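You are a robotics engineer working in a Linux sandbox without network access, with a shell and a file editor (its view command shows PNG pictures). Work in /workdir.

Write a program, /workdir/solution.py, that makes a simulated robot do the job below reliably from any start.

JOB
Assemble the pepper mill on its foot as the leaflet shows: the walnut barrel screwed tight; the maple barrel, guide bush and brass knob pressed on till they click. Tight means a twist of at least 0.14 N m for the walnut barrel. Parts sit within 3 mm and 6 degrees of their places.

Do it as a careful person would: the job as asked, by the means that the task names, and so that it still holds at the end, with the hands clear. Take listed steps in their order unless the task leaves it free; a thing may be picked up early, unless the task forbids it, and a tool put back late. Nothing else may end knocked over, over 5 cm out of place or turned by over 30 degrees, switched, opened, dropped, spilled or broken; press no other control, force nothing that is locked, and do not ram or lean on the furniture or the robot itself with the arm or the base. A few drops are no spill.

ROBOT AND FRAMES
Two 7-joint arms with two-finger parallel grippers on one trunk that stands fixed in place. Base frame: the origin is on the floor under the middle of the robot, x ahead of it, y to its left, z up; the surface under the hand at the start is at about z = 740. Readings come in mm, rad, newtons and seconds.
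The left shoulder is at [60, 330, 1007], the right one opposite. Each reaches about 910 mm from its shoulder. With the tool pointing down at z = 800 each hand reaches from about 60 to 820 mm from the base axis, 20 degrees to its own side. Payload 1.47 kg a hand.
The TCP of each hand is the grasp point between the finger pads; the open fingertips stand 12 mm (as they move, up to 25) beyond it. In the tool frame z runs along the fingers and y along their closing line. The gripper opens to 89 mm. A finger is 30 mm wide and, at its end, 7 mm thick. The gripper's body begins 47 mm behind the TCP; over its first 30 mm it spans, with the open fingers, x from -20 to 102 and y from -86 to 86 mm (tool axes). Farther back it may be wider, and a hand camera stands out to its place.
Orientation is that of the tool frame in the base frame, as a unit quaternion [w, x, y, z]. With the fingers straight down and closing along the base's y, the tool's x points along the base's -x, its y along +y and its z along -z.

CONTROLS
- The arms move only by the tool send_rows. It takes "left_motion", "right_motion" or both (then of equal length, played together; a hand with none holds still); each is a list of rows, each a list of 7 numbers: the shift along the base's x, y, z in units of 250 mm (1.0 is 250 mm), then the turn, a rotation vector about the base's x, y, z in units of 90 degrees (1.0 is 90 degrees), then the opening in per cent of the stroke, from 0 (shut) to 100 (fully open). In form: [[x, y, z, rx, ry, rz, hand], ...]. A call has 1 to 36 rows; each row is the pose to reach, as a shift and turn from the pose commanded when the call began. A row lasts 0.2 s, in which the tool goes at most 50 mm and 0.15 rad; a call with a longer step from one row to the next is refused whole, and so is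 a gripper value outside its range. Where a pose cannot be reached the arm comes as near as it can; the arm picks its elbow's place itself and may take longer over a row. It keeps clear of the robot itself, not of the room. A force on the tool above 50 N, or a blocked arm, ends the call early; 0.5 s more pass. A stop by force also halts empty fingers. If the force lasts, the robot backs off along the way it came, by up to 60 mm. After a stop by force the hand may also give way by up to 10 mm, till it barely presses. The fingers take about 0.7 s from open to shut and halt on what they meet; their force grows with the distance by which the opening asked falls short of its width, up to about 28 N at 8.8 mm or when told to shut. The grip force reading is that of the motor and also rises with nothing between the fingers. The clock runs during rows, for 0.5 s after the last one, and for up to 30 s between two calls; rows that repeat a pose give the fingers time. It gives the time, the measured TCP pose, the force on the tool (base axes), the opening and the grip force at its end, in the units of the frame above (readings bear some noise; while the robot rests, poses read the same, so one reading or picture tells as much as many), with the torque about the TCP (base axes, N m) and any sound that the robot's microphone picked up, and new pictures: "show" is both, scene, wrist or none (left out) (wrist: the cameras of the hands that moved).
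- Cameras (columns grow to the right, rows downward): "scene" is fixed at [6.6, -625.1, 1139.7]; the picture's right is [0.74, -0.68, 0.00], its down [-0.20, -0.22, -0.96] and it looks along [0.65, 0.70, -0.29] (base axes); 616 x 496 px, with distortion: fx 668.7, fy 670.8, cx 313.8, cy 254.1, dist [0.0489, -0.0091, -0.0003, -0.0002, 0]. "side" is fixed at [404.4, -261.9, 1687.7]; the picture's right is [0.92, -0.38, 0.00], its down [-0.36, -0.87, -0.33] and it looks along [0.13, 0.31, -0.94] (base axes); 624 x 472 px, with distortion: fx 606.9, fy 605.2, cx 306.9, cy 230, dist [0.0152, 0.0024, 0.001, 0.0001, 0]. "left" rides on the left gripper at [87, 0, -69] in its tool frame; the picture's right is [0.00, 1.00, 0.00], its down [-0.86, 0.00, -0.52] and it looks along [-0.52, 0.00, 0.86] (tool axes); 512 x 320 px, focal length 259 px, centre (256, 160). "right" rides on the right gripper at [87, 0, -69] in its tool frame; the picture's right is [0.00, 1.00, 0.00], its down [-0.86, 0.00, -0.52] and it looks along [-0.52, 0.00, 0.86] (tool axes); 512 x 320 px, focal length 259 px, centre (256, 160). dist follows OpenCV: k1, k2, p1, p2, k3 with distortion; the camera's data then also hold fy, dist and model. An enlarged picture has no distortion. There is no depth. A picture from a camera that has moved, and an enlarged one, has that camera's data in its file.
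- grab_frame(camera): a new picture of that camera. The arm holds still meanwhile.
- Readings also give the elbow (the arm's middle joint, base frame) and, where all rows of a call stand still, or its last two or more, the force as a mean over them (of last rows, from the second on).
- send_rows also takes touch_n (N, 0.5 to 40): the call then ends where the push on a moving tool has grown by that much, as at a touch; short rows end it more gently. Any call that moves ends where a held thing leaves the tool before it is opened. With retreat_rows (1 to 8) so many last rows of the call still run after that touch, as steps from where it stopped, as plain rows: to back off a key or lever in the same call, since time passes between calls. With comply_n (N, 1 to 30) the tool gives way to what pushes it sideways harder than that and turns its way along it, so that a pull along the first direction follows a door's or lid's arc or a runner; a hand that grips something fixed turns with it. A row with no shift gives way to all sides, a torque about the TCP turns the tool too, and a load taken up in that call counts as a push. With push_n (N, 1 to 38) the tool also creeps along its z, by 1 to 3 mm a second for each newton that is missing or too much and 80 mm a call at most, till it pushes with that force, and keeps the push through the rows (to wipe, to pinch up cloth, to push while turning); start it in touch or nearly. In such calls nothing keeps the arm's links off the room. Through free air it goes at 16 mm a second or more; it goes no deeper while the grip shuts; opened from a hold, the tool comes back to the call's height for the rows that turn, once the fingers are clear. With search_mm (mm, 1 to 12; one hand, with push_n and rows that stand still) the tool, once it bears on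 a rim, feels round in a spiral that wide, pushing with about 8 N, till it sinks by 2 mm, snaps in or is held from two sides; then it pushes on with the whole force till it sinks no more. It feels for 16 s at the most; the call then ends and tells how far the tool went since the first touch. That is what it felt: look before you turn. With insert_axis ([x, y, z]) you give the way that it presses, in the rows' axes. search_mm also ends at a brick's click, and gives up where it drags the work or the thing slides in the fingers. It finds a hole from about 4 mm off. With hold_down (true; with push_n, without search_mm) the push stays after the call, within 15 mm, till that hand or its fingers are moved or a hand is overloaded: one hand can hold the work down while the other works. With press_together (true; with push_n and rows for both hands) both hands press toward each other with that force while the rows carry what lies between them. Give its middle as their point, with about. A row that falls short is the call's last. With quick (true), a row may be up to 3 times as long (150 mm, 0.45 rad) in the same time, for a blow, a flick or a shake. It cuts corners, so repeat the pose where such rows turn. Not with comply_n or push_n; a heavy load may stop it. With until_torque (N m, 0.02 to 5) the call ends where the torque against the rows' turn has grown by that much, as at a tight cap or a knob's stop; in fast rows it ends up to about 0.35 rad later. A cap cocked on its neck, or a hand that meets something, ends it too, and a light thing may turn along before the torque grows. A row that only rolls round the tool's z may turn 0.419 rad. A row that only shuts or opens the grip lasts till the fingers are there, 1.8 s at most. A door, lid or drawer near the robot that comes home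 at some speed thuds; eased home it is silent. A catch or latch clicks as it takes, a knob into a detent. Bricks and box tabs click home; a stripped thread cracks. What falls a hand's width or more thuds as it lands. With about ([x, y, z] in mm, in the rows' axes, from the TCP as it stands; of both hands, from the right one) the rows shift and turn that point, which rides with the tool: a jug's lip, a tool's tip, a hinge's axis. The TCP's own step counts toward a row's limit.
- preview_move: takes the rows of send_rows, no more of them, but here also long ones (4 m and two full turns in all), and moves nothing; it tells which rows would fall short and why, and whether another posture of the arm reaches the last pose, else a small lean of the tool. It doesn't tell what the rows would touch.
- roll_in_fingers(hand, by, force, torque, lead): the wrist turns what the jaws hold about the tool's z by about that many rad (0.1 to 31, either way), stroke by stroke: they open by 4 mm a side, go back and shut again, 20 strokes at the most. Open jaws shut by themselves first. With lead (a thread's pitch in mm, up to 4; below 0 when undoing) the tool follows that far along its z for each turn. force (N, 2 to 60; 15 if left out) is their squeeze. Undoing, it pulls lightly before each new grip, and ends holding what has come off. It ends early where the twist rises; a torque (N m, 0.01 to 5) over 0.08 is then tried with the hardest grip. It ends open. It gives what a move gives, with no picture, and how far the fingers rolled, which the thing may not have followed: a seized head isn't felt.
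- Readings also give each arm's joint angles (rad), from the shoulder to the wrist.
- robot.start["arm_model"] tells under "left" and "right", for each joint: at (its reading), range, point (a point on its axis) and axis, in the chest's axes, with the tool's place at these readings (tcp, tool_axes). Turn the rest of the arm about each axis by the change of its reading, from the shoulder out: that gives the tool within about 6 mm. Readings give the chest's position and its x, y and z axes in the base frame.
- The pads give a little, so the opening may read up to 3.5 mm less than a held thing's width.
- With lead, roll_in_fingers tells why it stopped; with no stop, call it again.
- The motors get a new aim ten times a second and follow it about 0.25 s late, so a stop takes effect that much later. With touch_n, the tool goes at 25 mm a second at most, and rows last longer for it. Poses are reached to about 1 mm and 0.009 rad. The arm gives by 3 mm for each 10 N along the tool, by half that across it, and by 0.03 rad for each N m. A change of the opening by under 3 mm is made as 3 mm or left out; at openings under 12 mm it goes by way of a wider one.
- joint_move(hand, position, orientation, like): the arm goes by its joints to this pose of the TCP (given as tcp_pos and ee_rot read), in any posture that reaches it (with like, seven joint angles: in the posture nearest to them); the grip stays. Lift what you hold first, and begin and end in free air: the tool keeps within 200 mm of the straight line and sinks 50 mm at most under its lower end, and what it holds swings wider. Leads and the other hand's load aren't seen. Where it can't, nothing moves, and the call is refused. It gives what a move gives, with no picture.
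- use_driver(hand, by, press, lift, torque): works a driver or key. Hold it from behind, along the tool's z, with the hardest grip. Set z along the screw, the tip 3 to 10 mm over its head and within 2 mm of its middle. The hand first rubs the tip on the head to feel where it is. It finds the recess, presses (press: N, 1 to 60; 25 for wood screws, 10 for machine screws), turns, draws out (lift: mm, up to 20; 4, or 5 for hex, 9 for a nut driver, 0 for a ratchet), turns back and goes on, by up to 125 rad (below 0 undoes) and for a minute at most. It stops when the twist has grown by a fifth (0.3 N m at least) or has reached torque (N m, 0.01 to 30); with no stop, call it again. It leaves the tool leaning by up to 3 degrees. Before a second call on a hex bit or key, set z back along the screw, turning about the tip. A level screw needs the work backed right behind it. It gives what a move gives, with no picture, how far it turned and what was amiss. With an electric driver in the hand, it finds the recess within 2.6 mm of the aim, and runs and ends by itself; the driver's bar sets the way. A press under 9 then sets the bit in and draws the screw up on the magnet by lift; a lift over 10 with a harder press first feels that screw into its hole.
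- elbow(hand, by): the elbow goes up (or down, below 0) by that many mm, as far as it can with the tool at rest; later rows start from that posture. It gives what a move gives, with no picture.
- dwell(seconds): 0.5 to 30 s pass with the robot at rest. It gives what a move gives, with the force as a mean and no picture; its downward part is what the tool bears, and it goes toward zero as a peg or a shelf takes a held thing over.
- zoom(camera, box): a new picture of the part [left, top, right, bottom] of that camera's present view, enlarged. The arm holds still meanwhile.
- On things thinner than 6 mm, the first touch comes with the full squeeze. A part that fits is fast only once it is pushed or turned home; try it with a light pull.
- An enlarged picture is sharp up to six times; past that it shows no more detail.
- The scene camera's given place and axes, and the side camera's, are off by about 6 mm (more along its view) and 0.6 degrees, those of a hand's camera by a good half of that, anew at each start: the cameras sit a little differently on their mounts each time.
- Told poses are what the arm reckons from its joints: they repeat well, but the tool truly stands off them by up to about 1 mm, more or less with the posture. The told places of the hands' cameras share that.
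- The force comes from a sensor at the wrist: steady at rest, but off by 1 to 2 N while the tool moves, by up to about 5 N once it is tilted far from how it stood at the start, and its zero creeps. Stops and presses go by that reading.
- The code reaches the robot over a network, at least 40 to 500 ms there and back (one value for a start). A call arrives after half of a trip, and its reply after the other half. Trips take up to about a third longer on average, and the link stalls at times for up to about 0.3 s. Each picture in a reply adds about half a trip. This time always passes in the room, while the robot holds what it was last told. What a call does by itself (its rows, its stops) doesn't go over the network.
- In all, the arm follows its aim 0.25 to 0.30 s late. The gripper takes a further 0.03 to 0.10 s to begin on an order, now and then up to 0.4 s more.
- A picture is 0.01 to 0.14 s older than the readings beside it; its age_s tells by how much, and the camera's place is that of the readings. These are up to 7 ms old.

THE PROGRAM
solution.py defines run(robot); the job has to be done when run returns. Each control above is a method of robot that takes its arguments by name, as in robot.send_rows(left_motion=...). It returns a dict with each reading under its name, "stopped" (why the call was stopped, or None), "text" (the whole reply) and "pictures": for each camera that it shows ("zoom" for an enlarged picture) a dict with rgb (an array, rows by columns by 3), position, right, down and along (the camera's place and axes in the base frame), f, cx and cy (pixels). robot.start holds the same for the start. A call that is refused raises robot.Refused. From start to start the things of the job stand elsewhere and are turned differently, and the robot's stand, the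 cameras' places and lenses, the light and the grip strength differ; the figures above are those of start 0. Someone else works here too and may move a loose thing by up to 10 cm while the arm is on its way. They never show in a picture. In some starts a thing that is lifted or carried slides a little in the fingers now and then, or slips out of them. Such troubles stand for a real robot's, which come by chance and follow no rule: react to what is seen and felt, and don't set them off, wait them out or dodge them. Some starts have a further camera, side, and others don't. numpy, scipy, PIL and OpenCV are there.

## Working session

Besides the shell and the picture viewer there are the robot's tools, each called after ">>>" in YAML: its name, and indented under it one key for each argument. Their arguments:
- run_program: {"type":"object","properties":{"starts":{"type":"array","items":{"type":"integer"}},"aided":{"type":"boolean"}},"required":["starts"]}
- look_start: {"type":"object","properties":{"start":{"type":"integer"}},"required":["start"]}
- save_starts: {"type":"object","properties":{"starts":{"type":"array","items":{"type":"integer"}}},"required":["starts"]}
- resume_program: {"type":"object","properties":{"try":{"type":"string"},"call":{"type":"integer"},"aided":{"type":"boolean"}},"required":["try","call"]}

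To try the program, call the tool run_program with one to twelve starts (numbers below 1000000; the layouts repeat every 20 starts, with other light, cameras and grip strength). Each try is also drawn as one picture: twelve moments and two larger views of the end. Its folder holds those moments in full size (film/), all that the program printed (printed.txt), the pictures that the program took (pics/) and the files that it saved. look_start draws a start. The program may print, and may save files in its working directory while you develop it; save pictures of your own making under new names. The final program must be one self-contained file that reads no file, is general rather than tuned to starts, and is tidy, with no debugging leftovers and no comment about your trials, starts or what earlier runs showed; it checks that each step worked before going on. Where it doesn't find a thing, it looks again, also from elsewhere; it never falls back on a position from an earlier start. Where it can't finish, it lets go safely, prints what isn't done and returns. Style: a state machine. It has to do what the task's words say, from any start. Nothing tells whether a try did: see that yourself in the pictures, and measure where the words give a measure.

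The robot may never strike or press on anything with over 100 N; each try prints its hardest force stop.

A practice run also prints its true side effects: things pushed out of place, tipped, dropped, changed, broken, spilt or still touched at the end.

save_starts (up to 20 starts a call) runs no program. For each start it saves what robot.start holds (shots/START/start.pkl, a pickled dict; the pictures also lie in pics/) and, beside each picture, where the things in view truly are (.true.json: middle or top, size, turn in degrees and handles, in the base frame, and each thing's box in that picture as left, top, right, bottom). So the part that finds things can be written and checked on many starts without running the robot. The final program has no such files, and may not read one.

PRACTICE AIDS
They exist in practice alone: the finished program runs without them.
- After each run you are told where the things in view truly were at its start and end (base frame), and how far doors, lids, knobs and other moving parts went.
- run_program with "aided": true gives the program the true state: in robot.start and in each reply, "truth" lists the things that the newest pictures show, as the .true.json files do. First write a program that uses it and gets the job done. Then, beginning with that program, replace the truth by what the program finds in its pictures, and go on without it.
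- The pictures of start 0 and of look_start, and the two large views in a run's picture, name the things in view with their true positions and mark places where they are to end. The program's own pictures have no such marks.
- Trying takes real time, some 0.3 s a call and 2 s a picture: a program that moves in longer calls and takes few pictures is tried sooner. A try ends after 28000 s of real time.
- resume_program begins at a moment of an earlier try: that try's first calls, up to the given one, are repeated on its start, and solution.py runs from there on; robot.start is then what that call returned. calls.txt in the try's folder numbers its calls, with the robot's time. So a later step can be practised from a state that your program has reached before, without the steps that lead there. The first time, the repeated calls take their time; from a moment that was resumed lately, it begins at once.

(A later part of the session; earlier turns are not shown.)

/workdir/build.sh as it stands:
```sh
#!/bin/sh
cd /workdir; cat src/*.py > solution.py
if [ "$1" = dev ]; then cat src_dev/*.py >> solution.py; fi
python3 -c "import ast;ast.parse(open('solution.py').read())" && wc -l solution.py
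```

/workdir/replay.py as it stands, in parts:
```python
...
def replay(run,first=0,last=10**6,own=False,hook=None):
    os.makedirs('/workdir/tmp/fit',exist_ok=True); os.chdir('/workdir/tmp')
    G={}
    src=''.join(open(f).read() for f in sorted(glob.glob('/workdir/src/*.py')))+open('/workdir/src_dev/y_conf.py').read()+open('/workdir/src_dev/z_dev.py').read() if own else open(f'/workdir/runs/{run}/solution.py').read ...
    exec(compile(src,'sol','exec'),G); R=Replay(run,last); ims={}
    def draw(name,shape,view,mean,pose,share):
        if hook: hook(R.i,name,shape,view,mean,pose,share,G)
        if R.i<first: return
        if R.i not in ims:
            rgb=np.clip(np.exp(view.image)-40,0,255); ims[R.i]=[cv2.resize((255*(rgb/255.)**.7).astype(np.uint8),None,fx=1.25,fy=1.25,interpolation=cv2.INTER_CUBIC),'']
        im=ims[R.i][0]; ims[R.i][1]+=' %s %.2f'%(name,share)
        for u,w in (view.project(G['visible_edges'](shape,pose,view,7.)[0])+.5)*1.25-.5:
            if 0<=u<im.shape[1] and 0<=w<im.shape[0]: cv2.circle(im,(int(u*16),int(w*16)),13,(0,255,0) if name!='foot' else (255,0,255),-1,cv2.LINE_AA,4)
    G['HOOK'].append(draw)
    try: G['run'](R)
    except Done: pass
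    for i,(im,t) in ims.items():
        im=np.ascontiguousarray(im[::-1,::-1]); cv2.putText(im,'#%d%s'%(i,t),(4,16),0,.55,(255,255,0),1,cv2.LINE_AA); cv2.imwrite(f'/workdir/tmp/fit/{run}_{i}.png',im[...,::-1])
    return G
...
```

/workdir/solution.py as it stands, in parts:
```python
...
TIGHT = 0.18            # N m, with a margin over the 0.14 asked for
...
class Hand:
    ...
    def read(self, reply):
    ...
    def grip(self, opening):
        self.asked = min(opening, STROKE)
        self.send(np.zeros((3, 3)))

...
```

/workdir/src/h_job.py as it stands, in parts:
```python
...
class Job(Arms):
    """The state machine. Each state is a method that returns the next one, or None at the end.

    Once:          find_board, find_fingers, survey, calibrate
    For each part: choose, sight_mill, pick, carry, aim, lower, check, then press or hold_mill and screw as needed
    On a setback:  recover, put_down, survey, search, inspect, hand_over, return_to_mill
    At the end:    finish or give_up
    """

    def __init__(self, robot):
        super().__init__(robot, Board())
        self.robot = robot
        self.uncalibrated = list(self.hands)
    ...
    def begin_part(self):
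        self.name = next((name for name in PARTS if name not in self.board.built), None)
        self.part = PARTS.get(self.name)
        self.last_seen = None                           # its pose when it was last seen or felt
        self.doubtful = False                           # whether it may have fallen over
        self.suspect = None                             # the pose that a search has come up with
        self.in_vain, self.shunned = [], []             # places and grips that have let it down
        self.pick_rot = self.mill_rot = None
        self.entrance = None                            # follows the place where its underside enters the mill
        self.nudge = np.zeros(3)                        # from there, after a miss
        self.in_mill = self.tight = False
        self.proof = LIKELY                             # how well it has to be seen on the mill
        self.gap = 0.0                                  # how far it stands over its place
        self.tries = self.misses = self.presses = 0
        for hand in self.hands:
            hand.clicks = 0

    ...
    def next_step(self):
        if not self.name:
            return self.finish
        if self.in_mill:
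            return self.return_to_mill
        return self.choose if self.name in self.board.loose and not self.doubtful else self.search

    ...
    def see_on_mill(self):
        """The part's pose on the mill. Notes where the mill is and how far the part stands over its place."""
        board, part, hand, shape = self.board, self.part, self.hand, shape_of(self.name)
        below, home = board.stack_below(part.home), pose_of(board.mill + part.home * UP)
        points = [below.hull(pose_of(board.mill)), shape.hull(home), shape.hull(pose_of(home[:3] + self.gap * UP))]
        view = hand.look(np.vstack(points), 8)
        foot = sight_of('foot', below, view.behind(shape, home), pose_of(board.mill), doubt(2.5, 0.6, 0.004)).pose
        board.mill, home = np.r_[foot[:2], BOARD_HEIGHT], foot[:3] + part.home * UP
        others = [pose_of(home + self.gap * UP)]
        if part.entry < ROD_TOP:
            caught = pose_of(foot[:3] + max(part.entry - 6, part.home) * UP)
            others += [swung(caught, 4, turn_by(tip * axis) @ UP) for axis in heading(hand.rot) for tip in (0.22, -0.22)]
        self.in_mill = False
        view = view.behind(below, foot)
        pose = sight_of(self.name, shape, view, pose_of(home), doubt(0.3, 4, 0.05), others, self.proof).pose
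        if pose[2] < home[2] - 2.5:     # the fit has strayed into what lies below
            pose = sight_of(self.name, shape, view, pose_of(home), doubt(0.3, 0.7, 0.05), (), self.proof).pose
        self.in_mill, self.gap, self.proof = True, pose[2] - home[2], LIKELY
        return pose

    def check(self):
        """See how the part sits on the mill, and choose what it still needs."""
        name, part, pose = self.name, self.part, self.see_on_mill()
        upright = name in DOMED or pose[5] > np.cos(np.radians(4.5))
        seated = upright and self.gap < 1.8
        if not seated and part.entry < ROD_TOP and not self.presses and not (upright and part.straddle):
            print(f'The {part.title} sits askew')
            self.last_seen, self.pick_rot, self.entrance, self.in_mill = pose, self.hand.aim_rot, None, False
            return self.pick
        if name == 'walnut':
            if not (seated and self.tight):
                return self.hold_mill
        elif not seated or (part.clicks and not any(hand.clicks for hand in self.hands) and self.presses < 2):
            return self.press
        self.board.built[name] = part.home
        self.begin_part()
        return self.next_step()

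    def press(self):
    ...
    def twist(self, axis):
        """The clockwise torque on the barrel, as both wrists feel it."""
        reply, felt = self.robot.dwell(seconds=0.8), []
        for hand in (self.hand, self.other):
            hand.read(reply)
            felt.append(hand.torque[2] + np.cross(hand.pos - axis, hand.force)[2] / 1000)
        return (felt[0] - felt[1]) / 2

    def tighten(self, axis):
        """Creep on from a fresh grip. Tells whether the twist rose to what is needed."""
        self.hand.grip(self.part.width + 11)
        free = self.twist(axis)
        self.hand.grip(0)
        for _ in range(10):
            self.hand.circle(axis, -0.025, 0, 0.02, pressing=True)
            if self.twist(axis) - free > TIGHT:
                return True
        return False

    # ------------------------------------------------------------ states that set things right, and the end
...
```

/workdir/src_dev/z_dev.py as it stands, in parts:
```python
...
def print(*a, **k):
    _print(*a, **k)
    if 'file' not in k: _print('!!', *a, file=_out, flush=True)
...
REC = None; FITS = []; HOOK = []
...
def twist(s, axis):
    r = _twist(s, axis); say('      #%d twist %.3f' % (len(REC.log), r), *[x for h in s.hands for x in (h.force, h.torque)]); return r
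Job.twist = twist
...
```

```bash
cd /workdir; python3 - <<'E'
p='src/h_job.py'; s=open(p).read()
def sub(a,b):
    global s
    assert s.count(a)==1,a
    s=s.replace(a,b)
sub('''        """The clockwise torque on the barrel, as both wrists feel it."""''',
    '''        """The clockwise torque on the barrel, as the turning wrist and the holding one feel it."""''')
sub('''        return (felt[0] - felt[1]) / 2
''','''        return np.array(felt) * [1, -1]
''')
sub('''        """Creep on from a fresh grip. Tells whether the twist rose to what is needed."""''',
    '''        """Creep on from a fresh grip. Gives the twist if it rose to what is needed, else 0.

        The turning wrist's zero shifts as it moves, so the holding one has to bear the reading out.
        """''')
sub('''            if self.twist(axis) - free > TIGHT:
                return True
        return False
''','''            turning, holding = self.twist(axis) - free
            if min((turning + holding) / 2, holding + 0.015) > TIGHT:
                return holding
        return 0.0
''')
sub('''        self.in_mill = self.tight = False
''','''        self.in_mill = False
        self.tight = 0.0                                # the twist that it was screwed to
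''')
sub('''        elif not seated or (part.clicks and not any(hand.clicks for hand in self.hands) and self.presses < 2):
            return self.press
        self.board.built[name] = part.home
        self.begin_part()
        return self.next_step()
''','''        elif not seated or (part.clicks and not self.has_clicked() and self.presses < 2):
            return self.press
        return self.accept

    def has_clicked(self):
        return any(hand.clicks for hand in self.hands)

    def accept(self):
        """Count the part as built, and tell how it was fastened."""
        if self.tight:
            print(f'The {self.part.title} is tight at {self.tight:.2f} N m')
        elif self.part.clicks:
            print(f'The {self.part.title} is home, {"with a click" if self.has_clicked() else "but no click was heard"}')
        self.board.built[self.name] = self.part.home
        self.begin_part()
        return self.next_step()
''')
sub('''check, then press or hold_mill and screw as needed''','''check, press or hold_mill and screw if needed, accept''')
open(p,'w').write(s)
p='src_dev/z_dev.py'; s=open(p).read()
sub("twist %.3f' % (len(REC.log), r)","twist %.3f' % (len(REC.log), r.mean())")
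open(p,'w').write(s)
E
./build.sh; python3 -m pyflakes solution.py 2>&1 | head; awk 'length>121' solution.py; sed -n 1,18p src/h_job.py
```

```text
1606 solution.py
python3.13: No module named pyflakes


# ---------------------------------------------------------------- the job

MOST_TRIES = 9                              # for each part
MISHAPS = Setback, ValueError, cv2.error    # the last two come of a picture that shows nothing to fit


class Job(Arms):
    """The state machine. Each state is a method that returns the next one, or None at the end.

    Once:          find_board, find_fingers, survey, calibrate
    For each part: choose, sight_mill, pick, carry, aim, lower, check, press or hold_mill and screw if needed, accept
    On a setback:  recover, put_down, survey, search, inspect, hand_over, return_to_mill
    At the end:    finish or give_up
    """

    def __init__(self, robot):
```

>>> run_program:
  starts: [601,622,643,664,685,706,727,748,769,790,811,832]

```text
start 601: the program ran to its end; ended at 897 s after 485 calls; force stops 0; side effects: none; picture: runs/042_start601/film.png
truly, at the start (base frame, mm): mill foot middle [560.0, 5.0, 766.0], turned -90.0 degrees; grinder shaft middle [610.0, 100.0, 830.0], turned -90.0 degrees; coil spring middle [435.0, 95.0, 761.0], turned -90.0 degrees; ring burr middle [435.0, 185.0, 765.0], turned -90.0 degrees; blue spring seat middle [525.0, 105.0, 758.0], turned -90.0 degrees; purple band middle [435.0, -95.0, 758.0], turned -90.0 degrees; domed mill head middle [540.0, -190.0, 771.0], turned -90.0 degrees; steel collar middle [515.0, -100.0, 758.0], turned -90.0 degrees; walnut barrel middle [605.0, -100.0, 788.0], turned -90.0 degrees; maple barrel middle [605.0, 190.0, 775.0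], turned -90.0 degrees; guide bush middle [435.0, -185.0, 762.0], turned -90.0 degrees; brass knob middle [515.0, 190.0, 763.0], turned -90.0 degrees; assembly board middle [520.0, 5.0, 747.0], turned -90.0 degrees; yellow cloth middle [545.0, 460.0, 762.0], its own corners [[488.0, 520.0, 741.0], [439.0, 419.0, 744.0], [624.0, 459.0, 741.0], [588.0, 572.0, 741.0]], 24% lying open
truly, at the end (base frame, mm): mill foot middle [560.0, 5.0, 766.0], turned -91.0 degrees; grinder shaft middle [560.0, 5.0, 838.0], turned -101.0 degrees; coil spring middle [560.0, 5.0, 783.0], turned -104.0 degrees; ring burr middle [560.0, 5.0, 773.0], turned -102.0 degrees; blue spring seat middle [560.0, 5.0, 794.0], turned -98.0 degrees; purple band middle [560.0, 5.0, 825.0], turned -88.0 degrees; domed mill head middle [560.0, 5.0, 888.0], turned -73.0 degrees; steel collar middle [560.0, 5.0, 909.0], turned -83.0 degrees; walnut barrel middle [560.0, 5.0, 804.0], turned -89.0 degrees; maple barrel middle [560.0, 5.0, 850.0], turned -109.0 degrees; guide bush middle [560.0, 5.0, 872.0], turned -78.0 degrees; brass knob middle [560.0, 5.0, 923.0], turned -106.0 degrees; yellow cloth middle [545.0, 460.0, 762.0], its own corners [[488.0, 520.0, 741.0], [439.0, 419.0, 744.0], [624.0, 459.0, 741.0], [588.0, 572.0, 741.0]], 24% lying open; assembly board middle [520.0, 5.0, 747.0], turned -90.0 degrees
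Setback: the coil spring is not where it should be
The walnut barrel is tight at 0.18 N m
The maple barrel is home, with a click
The guide bush is home, with a click
The brass knob is home, with a click

start 622: the program ran to its end; ended at 798 s after 450 calls; force stops 0; side effects: none; picture: runs/042_start622/film.png
truly, at the start (base frame, mm): mill foot middle [610.0, 105.0, 766.0], turned -90.0 degrees; grinder shaft middle [660.0, 200.0, 830.0], turned -90.0 degrees; coil spring middle [485.0, 195.0, 761.0], turned -90.0 degrees; ring burr middle [485.0, 285.0, 765.0], turned -90.0 degrees; blue spring seat middle [575.0, 205.0, 758.0], turned -90.0 degrees; purple band middle [485.0, 5.0, 758.0], turned -90.0 degrees; domed mill head middle [590.0, -90.0, 771.0], turned -90.0 degrees; steel collar middle [565.0, 0.0, 758.0], turned -90.0 degrees; walnut barrel middle [655.0, 0.0, 788.0], turned -90.0 degrees; maple barrel middle [655.0, 290.0, 775.0], turned -90.0 degrees; guide bush middle [485.0, -85.0, 762.0], turned -90.0 degrees; brass knob middle [565.0, 290.0, 763.0], turned -90.0 degrees; assembly board middle [570.0, 105.0, 747.0], turned -90.0 degrees
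truly, at the end (base frame, mm): mill foot middle [610.0, 105.0, 766.0], turned -89.0 degrees; grinder shaft middle [610.0, 104.0, 838.0], turned -100.0 degrees; coil spring middle [609.0, 104.0, 783.0], turned -88.0 degrees; ring burr middle [610.0, 105.0, 773.0], turned -107.0 degrees; blue spring seat middle [610.0, 104.0, 794.0], turned -84.0 degrees; purple band middle [610.0, 105.0, 825.0], turned -78.0 degrees; domed mill head middle [610.0, 104.0, 888.0], turned -74.0 degrees; steel collar middle [610.0, 104.0, 909.0], turned -80.0 degrees; walnut barrel middle [610.0, 105.0, 804.0], turned -80.0 degrees; maple barrel middle [610.0, 105.0, 850.0], turned -109.0 degrees; guide bush middle [610.0, 105.0, 872.0], turned -68.0 degrees; brass knob middle [610.0, 104.0, 923.0], turned -109.0 degrees; yellow cloth middle [595.0, 560.0, 762.0], its own corners [[538.0, 620.0, 741.0], [489.0, 519.0, 744.0], [673.0, 560.0, 741.0], [637.0, 672.0, 741.0]], 24% lying open; assembly board middle [570.0, 105.0, 747.0], turned -90.0 degrees
The walnut barrel is tight at 0.25 N m
The maple barrel is home, with a click
The guide bush is home, with a click
The brass knob is home, with a click

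start 643: the program ran to its end; ended at 1145 s after 501 calls; force stops 0; side effects: none; picture: runs/042_start643/film.png
truly, at the start (base frame, mm): mill foot middle [510.0, 105.0, 766.0], turned -90.0 degrees; grinder shaft middle [560.0, 200.0, 830.0], turned -90.0 degrees; coil spring middle [385.0, 195.0, 761.0], turned -90.0 degrees; ring burr middle [385.0, 285.0, 765.0], turned -90.0 degrees; blue spring seat middle [475.0, 205.0, 758.0], turned -90.0 degrees; purple band middle [385.0, 5.0, 758.0], turned -90.0 degrees; domed mill head middle [490.0, -90.0, 771.0], turned -90.0 degrees; steel collar middle [465.0, 0.0, 758.0], turned -90.0 degrees; walnut barrel middle [555.0, 0.0, 788.0], turned -90.0 degrees; maple barrel middle [555.0, 290.0, 775.0], turned -90.0 degrees; guide bush middle [385.0, -85.0, 762.0], turned -90.0 degrees; brass knob middle [465.0, 290.0, 763.0], turned -90.0 degrees; yellow cloth middle [495.0, 560.0, 762.0], its own corners [[438.0, 620.0, 741.0], [389.0, 519.0, 744.0], [573.0, 560.0, 741.0], [537.0, 672.0, 741.0]], 24% lying open; assembly board middle [470.0, 105.0, 747.0], turned -90.0 degrees; blue t-shirt middle [752.0, 558.0, 784.0], its own corners (two of the hem, then the upper outer ends) [[658.0, 550.0, 743.0], [762.0, 576.0, 742.0], [671.0, 429.0, 752.0], [683.0, 617.0, 741.0]], the middle of its top edge [862.0, 526.0, 745.0], 12% lying open; leaflet middle [789.0, 181.0, 873.0], turned -82.0 degrees
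truly, at the end (base frame, mm): mill foot middle [510.0, 106.0, 766.0], turned -91.0 degrees; grinder shaft middle [510.0, 106.0, 838.0], turned -103.0 degrees; coil spring middle [510.0, 106.0, 783.0], turned -96.0 degrees; ring burr middle [510.0, 106.0, 773.0], turned -111.0 degrees; blue spring seat middle [510.0, 106.0, 794.0], turned -91.0 degrees; purple band middle [510.0, 106.0, 825.0], turned -81.0 degrees; domed mill head middle [510.0, 106.0, 888.0], turned -72.0 degrees; steel collar middle [510.0, 106.0, 909.0], turned -81.0 degrees; walnut barrel middle [510.0, 106.0, 804.0], turned -79.0 degrees; maple barrel middle [510.0, 106.0, 850.0], turned -113.0 degrees; guide bush middle [510.0, 106.0, 872.0], turned -64.0 degrees; brass knob middle [510.0, 106.0, 923.0], turned -111.0 degrees; yellow cloth middle [495.0, 560.0, 762.0], its own corners [[438.0, 620.0, 741.0], [389.0, 519.0, 744.0], [573.0, 560.0, 741.0], [537.0, 672.0, 741.0]], 24% lying open; assembly board middle [470.0, 105.0, 747.0], turned -90.0 degrees
The walnut barrel is tight at 0.24 N m
Setback: the purple band is not where it should be
The maple barrel is home, with a click
The guide bush is home, with a click
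Setback: the domed head slipped out of the fingers
The brass knob is home, with a click

start 664: the program ran to its end; ended at 875 s after 486 calls; force stops 0; side effects: none; picture: runs/042_start664/film.png
truly, at the start (base frame, mm): mill foot middle [510.0, 5.0, 766.0], turned -90.0 degrees; grinder shaft middle [560.0, 100.0, 830.0], turned -90.0 degrees; coil spring middle [385.0, 95.0, 761.0], turned -90.0 degrees; ring burr middle [385.0, 185.0, 765.0], turned -90.0 degrees; blue spring seat middle [475.0, 105.0, 758.0], turned -90.0 degrees; purple band middle [385.0, -95.0, 758.0], turned -90.0 degrees; domed mill head middle [490.0, -190.0, 771.0], turned -90.0 degrees; steel collar middle [465.0, -100.0, 758.0], turned -90.0 degrees; walnut barrel middle [555.0, -100.0, 788.0], turned -90.0 degrees; maple barrel middle [555.0, 190.0, 775.0], turned -90.0 degrees; guide bush middle [385.0, -185.0, 762.0], turned -90.0 degrees; brass knob middle [465.0, 190.0, 763.0], turned -90.0 degrees; assembly board middle [470.0, 5.0, 747.0], turned -90.0 degrees; yellow cloth middle [495.0, 460.0, 762.0], its own corners [[438.0, 520.0, 741.0], [389.0, 419.0, 744.0], [574.0, 459.0, 741.0], [538.0, 572.0, 741.0]], 24% lying open; leaflet middle [790.0, 21.0, 873.0], turned -105.0 degrees
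truly, at the end (base frame, mm): mill foot middle [510.0, 4.0, 766.0], turned -90.0 degrees; grinder shaft middle [510.0, 4.0, 838.0], turned -102.0 degrees; coil spring middle [510.0, 4.0, 783.0], turned -91.0 degrees; ring burr middle [511.0, 5.0, 773.0], turned -101.0 degrees; blue spring seat middle [510.0, 4.0, 794.0], turned -97.0 degrees; purple band middle [510.0, 4.0, 825.0], turned -89.0 degrees; domed mill head middle [511.0, 4.0, 888.0], turned -71.0 degrees; steel collar middle [510.0, 4.0, 909.0], turned -83.0 degrees; walnut barrel middle [510.0, 4.0, 804.0], turned -71.0 degrees; maple barrel middle [510.0, 4.0, 850.0], turned -110.0 degrees; guide bush middle [510.0, 4.0, 872.0], turned -77.0 degrees; brass knob middle [510.0, 4.0, 923.0], turned -107.0 degrees; yellow cloth middle [495.0, 460.0, 762.0], its own corners [[438.0, 520.0, 741.0], [389.0, 419.0, 744.0], [574.0, 459.0, 741.0], [538.0, 572.0, 741.0]], 24% lying open; assembly board middle [470.0, 5.0, 747.0], turned -90.0 degrees
Setback: the walnut barrel is not where it should be
The walnut barrel is tight at 0.20 N m
The maple barrel is home, with a click
The guide bush is home, with a click
The brass knob is home, with a click

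start 685: the program ran to its end; ended at 907 s after 465 calls; force stops 0; side effects: none; picture: runs/042_start685/film.png
truly, at the start (base frame, mm): mill foot middle [660.0, 55.0, 766.0], turned -90.0 degrees; grinder shaft middle [710.0, 150.0, 830.0], turned -90.0 degrees; coil spring middle [535.0, 145.0, 761.0], turned -90.0 degrees; ring burr middle [535.0, 235.0, 765.0], turned -90.0 degrees; blue spring seat middle [625.0, 155.0, 758.0], turned -90.0 degrees; purple band middle [535.0, -45.0, 758.0], turned -90.0 degrees; domed mill head middle [640.0, -140.0, 771.0], turned -90.0 degrees; steel collar middle [615.0, -50.0, 758.0], turned -90.0 degrees; walnut barrel middle [705.0, -50.0, 788.0], turned -90.0 degrees; maple barrel middle [705.0, 240.0, 775.0], turned -90.0 degrees; guide bush middle [535.0, -135.0, 762.0], turned -90.0 degrees; brass knob middle [615.0, 240.0, 763.0], turned -90.0 degrees; assembly board middle [620.0, 55.0, 747.0], turned -90.0 degrees; yellow cloth middle [645.0, 510.0, 762.0], its own corners [[588.0, 570.0, 741.0], [539.0, 469.0, 744.0], [724.0, 509.0, 741.0], [688.0, 622.0, 741.0]], 24% lying open
truly, at the end (base frame, mm): mill foot middle [661.0, 54.0, 766.0], turned -91.0 degrees; grinder shaft middle [661.0, 54.0, 838.0], turned -99.0 degrees; coil spring middle [661.0, 53.0, 783.0], turned -94.0 degrees; ring burr middle [661.0, 54.0, 773.0], turned -105.0 degrees; blue spring seat middle [661.0, 54.0, 794.0], turned -89.0 degrees; purple band middle [661.0, 54.0, 825.0], turned -88.0 degrees; domed mill head middle [661.0, 54.0, 888.0], turned -75.0 degrees; steel collar middle [661.0, 54.0, 909.0], turned -80.0 degrees; walnut barrel middle [661.0, 54.0, 804.0], turned -73.0 degrees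; maple barrel middle [661.0, 54.0, 850.0], turned -107.0 degrees; guide bush middle [661.0, 54.0, 872.0], turned -87.0 degrees; brass knob middle [661.0, 54.0, 923.0], turned -105.0 degrees; yellow cloth middle [645.0, 510.0, 762.0], its own corners [[588.0, 570.0, 741.0], [539.0, 469.0, 744.0], [724.0, 509.0, 741.0], [688.0, 622.0, 741.0]], 24% lying open
The walnut barrel is tight at 0.21 N m
The maple barrel is home, with a click
The guide bush is home, with a click
The brass knob is home, with a click

start 706: the program ran to its end; ended at 903 s after 499 calls; force stops 0; side effects: none; picture: runs/042_start706/film.png
truly, at the start (base frame, mm): mill foot middle [586.0, 6.0, 766.0], turned -89.0 degrees; grinder shaft middle [634.0, 102.0, 830.0], turned -89.0 degrees; coil spring middle [460.0, 93.0, 761.0], turned -89.0 degrees; ring burr middle [458.0, 183.0, 765.0], turned -89.0 degrees; blue spring seat middle [549.0, 105.0, 758.0], turned -89.0 degrees; purple band middle [463.0, -97.0, 758.0], turned -89.0 degrees; domed mill head middle [570.0, -190.0, 771.0], turned -89.0 degrees; steel collar middle [543.0, -100.0, 758.0], turned -89.0 degrees; walnut barrel middle [633.0, -99.0, 788.0], turned -89.0 degrees; maple barrel middle [628.0, 191.0, 775.0], turned -89.0 degrees; guide bush middle [465.0, -187.0, 762.0], turned -89.0 degrees; brass knob middle [538.0, 190.0, 763.0], turned -89.0 degrees; assembly board middle [546.0, 5.0, 747.0], turned -89.0 degrees; yellow cloth middle [545.0, 460.0, 762.0], its own corners [[488.0, 520.0, 741.0], [439.0, 419.0, 744.0], [624.0, 459.0, 741.0], [588.0, 572.0, 741.0]], 24% lying open
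truly, at the end (base frame, mm): mill foot middle [587.0, 6.0, 766.0], turned -88.0 degrees; grinder shaft middle [587.0, 5.0, 838.0], turned -98.0 degrees; coil spring middle [587.0, 5.0, 783.0], turned -90.0 degrees; ring burr middle [587.0, 5.0, 773.0], turned -99.0 degrees; blue spring seat middle [587.0, 5.0, 794.0], turned -93.0 degrees; purple band middle [586.0, 6.0, 825.0], turned -86.0 degrees; domed mill head middle [587.0, 5.0, 888.0], turned -72.0 degrees; steel collar middle [587.0, 5.0, 909.0], turned -82.0 degrees; walnut barrel middle [587.0, 6.0, 804.0], turned -78.0 degrees; maple barrel middle [587.0, 6.0, 850.0], turned -107.0 degrees; guide bush middle [587.0, 6.0, 872.0], turned -76.0 degrees; brass knob middle [587.0, 5.0, 923.0], turned -104.0 degrees; yellow cloth middle [545.0, 460.0, 762.0], its own corners [[488.0, 520.0, 741.0], [439.0, 419.0, 744.0], [624.0, 459.0, 741.0], [588.0, 572.0, 741.0]], 24% lying open; assembly board middle [546.0, 5.0, 747.0], turned -89.0 degrees
Setback: the blue spring seat is not where it should be
Setback: the walnut barrel slipped out of the fingers
The walnut barrel is tight at 0.18 N m
The maple barrel is home, with a click
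The guide bush is home, with a click
The brass knob is home, with a click

start 727: the program ran to its end; ended at 878 s after 473 calls; force stops 0; side effects: none; picture: runs/042_start727/film.png
truly, at the start (base frame, mm): mill foot middle [660.0, 5.0, 766.0], turned -90.0 degrees; grinder shaft middle [710.0, 100.0, 830.0], turned -90.0 degrees; coil spring middle [535.0, 95.0, 761.0], turned -90.0 degrees; ring burr middle [535.0, 185.0, 765.0], turned -90.0 degrees; blue spring seat middle [625.0, 105.0, 758.0], turned -90.0 degrees; purple band middle [535.0, -95.0, 758.0], turned -90.0 degrees; domed mill head middle [640.0, -190.0, 771.0], turned -90.0 degrees; steel collar middle [615.0, -100.0, 758.0], turned -90.0 degrees; walnut barrel middle [705.0, -100.0, 788.0], turned -90.0 degrees; maple barrel middle [705.0, 190.0, 775.0], turned -90.0 degrees; guide bush middle [535.0, -185.0, 762.0], turned -90.0 degrees; brass knob middle [615.0, 190.0, 763.0], turned -90.0 degrees; assembly board middle [620.0, 5.0, 747.0], turned -90.0 degrees; yellow cloth middle [645.0, 460.0, 762.0], its own corners [[588.0, 520.0, 741.0], [539.0, 419.0, 744.0], [723.0, 460.0, 741.0], [687.0, 572.0, 741.0]], 24% lying open
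truly, at the end (base frame, mm): mill foot middle [662.0, 4.0, 766.0], turned -90.0 degrees; grinder shaft middle [663.0, 4.0, 838.0], turned -99.0 degrees; coil spring middle [663.0, 4.0, 783.0], turned -94.0 degrees; ring burr middle [662.0, 4.0, 773.0], turned -101.0 degrees; blue spring seat middle [662.0, 4.0, 794.0], turned -88.0 degrees; purple band middle [662.0, 4.0, 825.0], turned -87.0 degrees; domed mill head middle [663.0, 4.0, 888.0], turned -74.0 degrees; steel collar middle [663.0, 4.0, 909.0], turned -85.0 degrees; walnut barrel middle [662.0, 4.0, 804.0], turned -63.0 degrees; maple barrel middle [662.0, 4.0, 850.0], turned -106.0 degrees; guide bush middle [662.0, 4.0, 872.0], turned -78.0 degrees; brass knob middle [663.0, 4.0, 923.0], turned -104.0 degrees; yellow cloth middle [645.0, 460.0, 762.0], its own corners [[588.0, 520.0, 741.0], [539.0, 419.0, 744.0], [723.0, 460.0, 741.0], [687.0, 572.0, 741.0]], 24% lying open
The walnut barrel is tight at 0.18 N m
The maple barrel is home, with a click
The guide bush is home, with a click
The brass knob is home, with a click

start 748: the program ran to its end; ended at 1014 s after 526 calls; force stops 0; side effects: none; picture: runs/042_start748/film.png
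truly, at the start (base frame, mm): mill foot middle [618.0, 56.0, 766.0], turned -85.0 degrees; grinder shaft middle [660.0, 155.0, 830.0], turned -85.0 degrees; coil spring middle [486.0, 134.0, 761.0], turned -85.0 degrees; ring burr middle [478.0, 224.0, 765.0], turned -85.0 degrees; blue spring seat middle [575.0, 152.0, 758.0], turned -85.0 degrees; purple band middle [503.0, -55.0, 758.0], turned -85.0 degrees; domed mill head middle [616.0, -140.0, 771.0], turned -85.0 degrees; steel collar middle [583.0, -53.0, 758.0], turned -85.0 degrees; walnut barrel middle [673.0, -45.0, 788.0], turned -85.0 degrees; maple barrel middle [647.0, 244.0, 775.0], turned -85.0 degrees; guide bush middle [511.0, -145.0, 762.0], turned -85.0 degrees; brass knob middle [557.0, 236.0, 763.0], turned -85.0 degrees; assembly board middle [579.0, 52.0, 747.0], turned -85.0 degrees
truly, at the end (base frame, mm): mill foot middle [621.0, 57.0, 766.0], turned -85.0 degrees; grinder shaft middle [621.0, 57.0, 838.0], turned -100.0 degrees; coil spring middle [621.0, 57.0, 783.0], turned 6.0 degrees; ring burr middle [621.0, 57.0, 773.0], turned -97.0 degrees; blue spring seat middle [621.0, 57.0, 794.0], turned -83.0 degrees; purple band middle [620.0, 57.0, 825.0], turned -82.0 degrees; domed mill head middle [621.0, 57.0, 888.0], turned -69.0 degrees; steel collar middle [621.0, 57.0, 909.0], turned -79.0 degrees; walnut barrel middle [621.0, 57.0, 804.0], turned -71.0 degrees; maple barrel middle [621.0, 57.0, 850.0], turned -102.0 degrees; guide bush middle [621.0, 57.0, 872.0], turned -73.0 degrees; brass knob middle [621.0, 57.0, 923.0], turned -101.0 degrees; yellow cloth middle [595.0, 510.0, 762.0], its own corners [[538.0, 570.0, 741.0], [489.0, 469.0, 744.0], [674.0, 509.0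, 741.0], [638.0, 622.0, 741.0]], 24% lying open; assembly board middle [579.0, 52.0, 747.0], turned -85.0 degrees
Setback: the coil spring slipped out of the fingers
The walnut barrel is tight at 0.22 N m
The maple barrel is home, with a click
The guide bush is home, with a click
The brass knob is home, with a click

start 769: the program ran to its end; ended at 933 s after 476 calls; force stops 0; side effects: none; picture: runs/042_start769/film.png
truly, at the start (base frame, mm): mill foot middle [563.0, 104.0, 766.0], turned -86.0 degrees; grinder shaft middle [607.0, 202.0, 830.0], turned -86.0 degrees; coil spring middle [432.0, 186.0, 761.0], turned -86.0 degrees; ring burr middle [427.0, 276.0, 765.0], turned -86.0 degrees; blue spring seat middle [522.0, 201.0, 758.0], turned -86.0 degrees; purple band middle [444.0, -4.0, 758.0], turned -86.0 degrees; domed mill head middle [555.0, -92.0, 771.0], turned -86.0 degrees; steel collar middle [524.0, -4.0, 758.0], turned -86.0 degrees; walnut barrel middle [614.0, 2.0, 788.0], turned -86.0 degrees; maple barrel middle [596.0, 291.0, 775.0], turned -86.0 degrees; guide bush middle [450.0, -94.0, 762.0], turned -86.0 degrees; brass knob middle [506.0, 286.0, 763.0], turned -86.0 degrees; yellow cloth middle [545.0, 560.0, 762.0], its own corners [[488.0, 620.0, 741.0], [439.0, 519.0, 744.0], [624.0, 559.0, 741.0], [588.0, 672.0, 741.0]], 24% lying open; assembly board middle [523.0, 101.0, 747.0], turned -86.0 degrees; leaflet middle [834.0, 163.0, 873.0], turned -103.0 degrees; blue t-shirt middle [802.0, 557.0, 784.0], its own corners (two of the hem, then the upper outer ends) [[708.0, 549.0, 743.0], [812.0, 576.0, 742.0], [721.0, 428.0, 752.0], [733.0, 617.0, 741.0]], the middle of its top edge [912.0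, 525.0, 745.0], 12% lying open
truly, at the end (base frame, mm): mill foot middle [564.0, 104.0, 766.0], turned -86.0 degrees; grinder shaft middle [564.0, 104.0, 838.0], turned -98.0 degrees; coil spring middle [564.0, 104.0, 783.0], turned -90.0 degrees; ring burr middle [564.0, 105.0, 773.0], turned -105.0 degrees; blue spring seat middle [564.0, 104.0, 794.0], turned -86.0 degrees; purple band middle [564.0, 104.0, 825.0], turned -76.0 degrees; domed mill head middle [564.0, 104.0, 888.0], turned -70.0 degrees; steel collar middle [564.0, 104.0, 909.0], turned -75.0 degrees; walnut barrel middle [564.0, 104.0, 804.0], turned -69.0 degrees; maple barrel middle [564.0, 104.0, 850.0], turned -107.0 degrees; guide bush middle [564.0, 104.0, 872.0], turned -77.0 degrees; brass knob middle [564.0, 104.0, 923.0], turned -105.0 degrees; yellow cloth middle [545.0, 560.0, 762.0], its own corners [[488.0, 620.0, 741.0], [439.0, 519.0, 744.0], [624.0, 559.0, 741.0], [588.0, 672.0, 741.0]], 24% lying open; assembly board middle [523.0, 101.0, 747.0], turned -86.0 degrees
Setback: the ring burr is not where it should be
The walnut barrel is tight at 0.21 N m
The maple barrel is home, with a click
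The guide bush is home, with a click
The brass knob is home, with a click

start 790: the program ran to its end; ended at 849 s after 466 calls; force stops 0; side effects: none; picture: runs/042_start790/film.png
truly, at the start (base frame, mm): mill foot middle [602.0, -49.0, 766.0], turned -89.0 degrees; grinder shaft middle [650.0, 46.0, 830.0], turned -89.0 degrees; coil spring middle [475.0, 39.0, 761.0], turned -89.0 degrees; ring burr middle [474.0, 129.0, 765.0], turned -89.0 degrees; blue spring seat middle [565.0, 50.0, 758.0], turned -89.0 degrees; purple band middle [478.0, -151.0, 758.0], turned -89.0 degrees; domed mill head middle [585.0, -245.0, 771.0], turned -89.0 degrees; steel collar middle [558.0, -155.0, 758.0], turned -89.0 degrees; walnut barrel middle [648.0, -154.0, 788.0], turned -89.0 degrees; maple barrel middle [644.0, 136.0, 775.0], turned -89.0 degrees; guide bush middle [480.0, -241.0, 762.0], turned -89.0 degrees; brass knob middle [554.0, 135.0, 763.0], turned -89.0 degrees; assembly board middle [562.0, -50.0, 747.0], turned -89.0 degrees
truly, at the end (base frame, mm): mill foot middle [603.0, -50.0, 766.0], turned -90.0 degrees; grinder shaft middle [602.0, -50.0, 838.0], turned -95.0 degrees; coil spring middle [603.0, -50.0, 783.0], turned -85.0 degrees; ring burr middle [602.0, -50.0, 773.0], turned -99.0 degrees; blue spring seat middle [603.0, -50.0, 794.0], turned -97.0 degrees; purple band middle [602.0, -49.0, 825.0], turned -85.0 degrees; domed mill head middle [603.0, -50.0, 888.0], turned -70.0 degrees; steel collar middle [602.0, -50.0, 909.0], turned -81.0 degrees; walnut barrel middle [603.0, -50.0, 804.0], turned -85.0 degrees; maple barrel middle [603.0, -50.0, 850.0], turned -103.0 degrees; guide bush middle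 [603.0, -50.0, 872.0], turned -74.0 degrees; brass knob middle [602.0, -50.0, 923.0], turned -104.0 degrees; yellow cloth middle [595.0, 410.0, 762.0], its own corners [[538.0, 470.0, 741.0], [489.0, 369.0, 744.0], [673.0, 409.0, 741.0], [638.0, 522.0, 741.0]], 24% lying open; assembly board middle [562.0, -50.0, 747.0], turned -89.0 degrees
The walnut barrel is tight at 0.22 N m
The maple barrel is home, with a click
The guide bush is home, with a click
The brass knob is home, with a click

start 811: the program ran to its end; ended at 911 s after 513 calls; force stops 0; side effects: none; picture: runs/042_start811/film.png
truly, at the start (base frame, mm): mill foot middle [601.0, -44.0, 766.0], turned -89.0 degrees; grinder shaft middle [650.0, 52.0, 830.0], turned -89.0 degrees; coil spring middle [475.0, 44.0, 761.0], turned -89.0 degrees; ring burr middle [473.0, 134.0, 765.0], turned -89.0 degrees; blue spring seat middle [565.0, 56.0, 758.0], turned -89.0 degrees; purple band middle [478.0, -146.0, 758.0], turned -89.0 degrees; domed mill head middle [584.0, -239.0, 771.0], turned -89.0 degrees; steel collar middle [558.0, -150.0, 758.0], turned -89.0 degrees; walnut barrel middle [648.0, -148.0, 788.0], turned -89.0 degrees; maple barrel middle [643.0, 142.0, 775.0], turned -89.0 degrees; guide bush middle [479.0, -236.0, 762.0], turned -89.0 degrees; brass knob middle [553.0, 140.0, 763.0], turned -89.0 degrees; assembly board middle [561.0, -45.0, 747.0], turned -89.0 degrees
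truly, at the end (base frame, mm): mill foot middle [603.0, -45.0, 766.0], turned -91.0 degrees; grinder shaft middle [603.0, -44.0, 838.0], turned -103.0 degrees; coil spring middle [603.0, -45.0, 783.0], turned -93.0 degrees; ring burr middle [602.0, -45.0, 773.0], turned -103.0 degrees; blue spring seat middle [603.0, -45.0, 794.0], turned -98.0 degrees; purple band middle [602.0, -45.0, 825.0], turned -90.0 degrees; domed mill head middle [603.0, -45.0, 888.0], turned -71.0 degrees; steel collar middle [603.0, -44.0, 909.0], turned -84.0 degrees; walnut barrel middle [603.0, -45.0, 804.0], turned -96.0 degrees; maple barrel middle [603.0, -45.0, 850.0], turned -100.0 degrees; guide bush middle [603.0, -45.0, 872.0], turned -74.0 degrees; brass knob middle [603.0, -44.0, 923.0], turned -103.0 degrees; yellow cloth middle [595.0, 410.0, 762.0], its own corners [[538.0, 470.0, 741.0], [489.0, 369.0, 744.0], [673.0, 409.0, 741.0], [638.0, 522.0, 741.0]], 24% lying open; assembly board middle [561.0, -45.0, 747.0], turned -89.0 degrees
The walnut barrel is tight at 0.19 N m
The maple barrel is home, with a click
The guide bush is home, with a click
The brass knob is home, with a click

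start 832: the program ran to its end; ended at 855 s after 470 calls; force stops 0; side effects: none; picture: runs/042_start832/film.png
truly, at the start (base frame, mm): mill foot middle [617.0, 54.0, 766.0], turned -89.0 degrees; grinder shaft middle [664.0, 150.0, 830.0], turned -89.0 degrees; coil spring middle [490.0, 141.0, 761.0], turned -89.0 degrees; ring burr middle [487.0, 231.0, 765.0], turned -89.0 degrees; blue spring seat middle [579.0, 153.0, 758.0], turned -89.0 degrees; purple band middle [494.0, -49.0, 758.0], turned -89.0 degrees; domed mill head middle [601.0, -141.0, 771.0], turned -89.0 degrees; steel collar middle [574.0, -52.0, 758.0], turned -89.0 degrees; walnut barrel middle [664.0, -50.0, 788.0], turned -89.0 degrees; maple barrel middle [657.0, 240.0, 775.0], turned -89.0 degrees; guide bush middle [496.0, -139.0, 762.0], turned -89.0 degrees; brass knob middle [567.0, 238.0, 763.0], turned -89.0 degrees; assembly board middle [577.0, 53.0, 747.0], turned -89.0 degrees
truly, at the end (base frame, mm): mill foot middle [617.0, 53.0, 766.0], turned -88.0 degrees; grinder shaft middle [618.0, 53.0, 838.0], turned -100.0 degrees; coil spring middle [618.0, 53.0, 783.0], turned -95.0 degrees; ring burr middle [618.0, 53.0, 773.0], turned -102.0 degrees; blue spring seat middle [618.0, 53.0, 794.0], turned -87.0 degrees; purple band middle [617.0, 53.0, 825.0], turned -88.0 degrees; domed mill head middle [617.0, 53.0, 888.0], turned -73.0 degrees; steel collar middle [617.0, 53.0, 909.0], turned -79.0 degrees; walnut barrel middle [617.0, 53.0, 804.0], turned -75.0 degrees; maple barrel middle [617.0, 53.0, 850.0], turned -107.0 degrees; guide bush middle [617.0, 53.0, 872.0], turned -79.0 degrees; brass knob middle [618.0, 53.0, 923.0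], turned -105.0 degrees; yellow cloth middle [595.0, 510.0, 762.0], its own corners [[538.0, 570.0, 741.0], [489.0, 469.0, 744.0], [674.0, 509.0, 741.0], [638.0, 622.0, 741.0]], 24% lying open
The walnut barrel is tight at 0.25 N m
The maple barrel is home, with a click
The guide bush is home, with a click
The brass knob is home, with a click
```

```bash
cd /workdir; cmp solution.py runs/042_start832/solution.py && echo same; cp solution.py final_v3.py; grep -nE "open\(|pickle|truth|import |sleep|print\(" solution.py; grep -niE "#.*(start [0-9]|trial|earlier run|debug|todo)" solution.py; for r in runs/042_*; do echo $r $(grep -h Setback $r/printed.txt | tr '\n' '|'); done
```

```text
same
8:from collections import namedtuple
9:from contextlib import suppress
10:from functools import lru_cache
11:from itertools import product
13:import cv2
14:import numpy as np
15:from scipy.spatial.transform import Rotation
1113:                print(f'Stuck: {trouble}')
1117:        print(f'Setback: {trouble}')
1224:            print(f'The {self.part.title} is not on the board or near it')
1418:            print(f'The {part.title} sits askew')
1434:            print(f'The {self.part.title} is tight at {self.tight:.2f} N m')
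1436:            print(f'The {self.part.title} is home, {"with a click" if self.has_clicked() else "but no click was heard"}')
1600:            print(f'The hands are not clear: {trouble}')
1602:        print('Not done: ' + (', '.join(left) or 'parking the hands'))
runs/042_start601 Setback: the coil spring is not where it should be|
runs/042_start622
runs/042_start643 Setback: the purple band is not where it should be|Setback: the domed head slipped out of the fingers|
runs/042_start664 Setback: the walnut barrel is not where it should be|
runs/042_start685
runs/042_start706 Setback: the blue spring seat is not where it should be|Setback: the walnut barrel slipped out of the fingers|
runs/042_start727
runs/042_start748 Setback: the coil spring slipped out of the fingers|
runs/042_start769 Setback: the ring burr is not where it should be|
runs/042_start790
runs/042_start811
runs/042_start832
```

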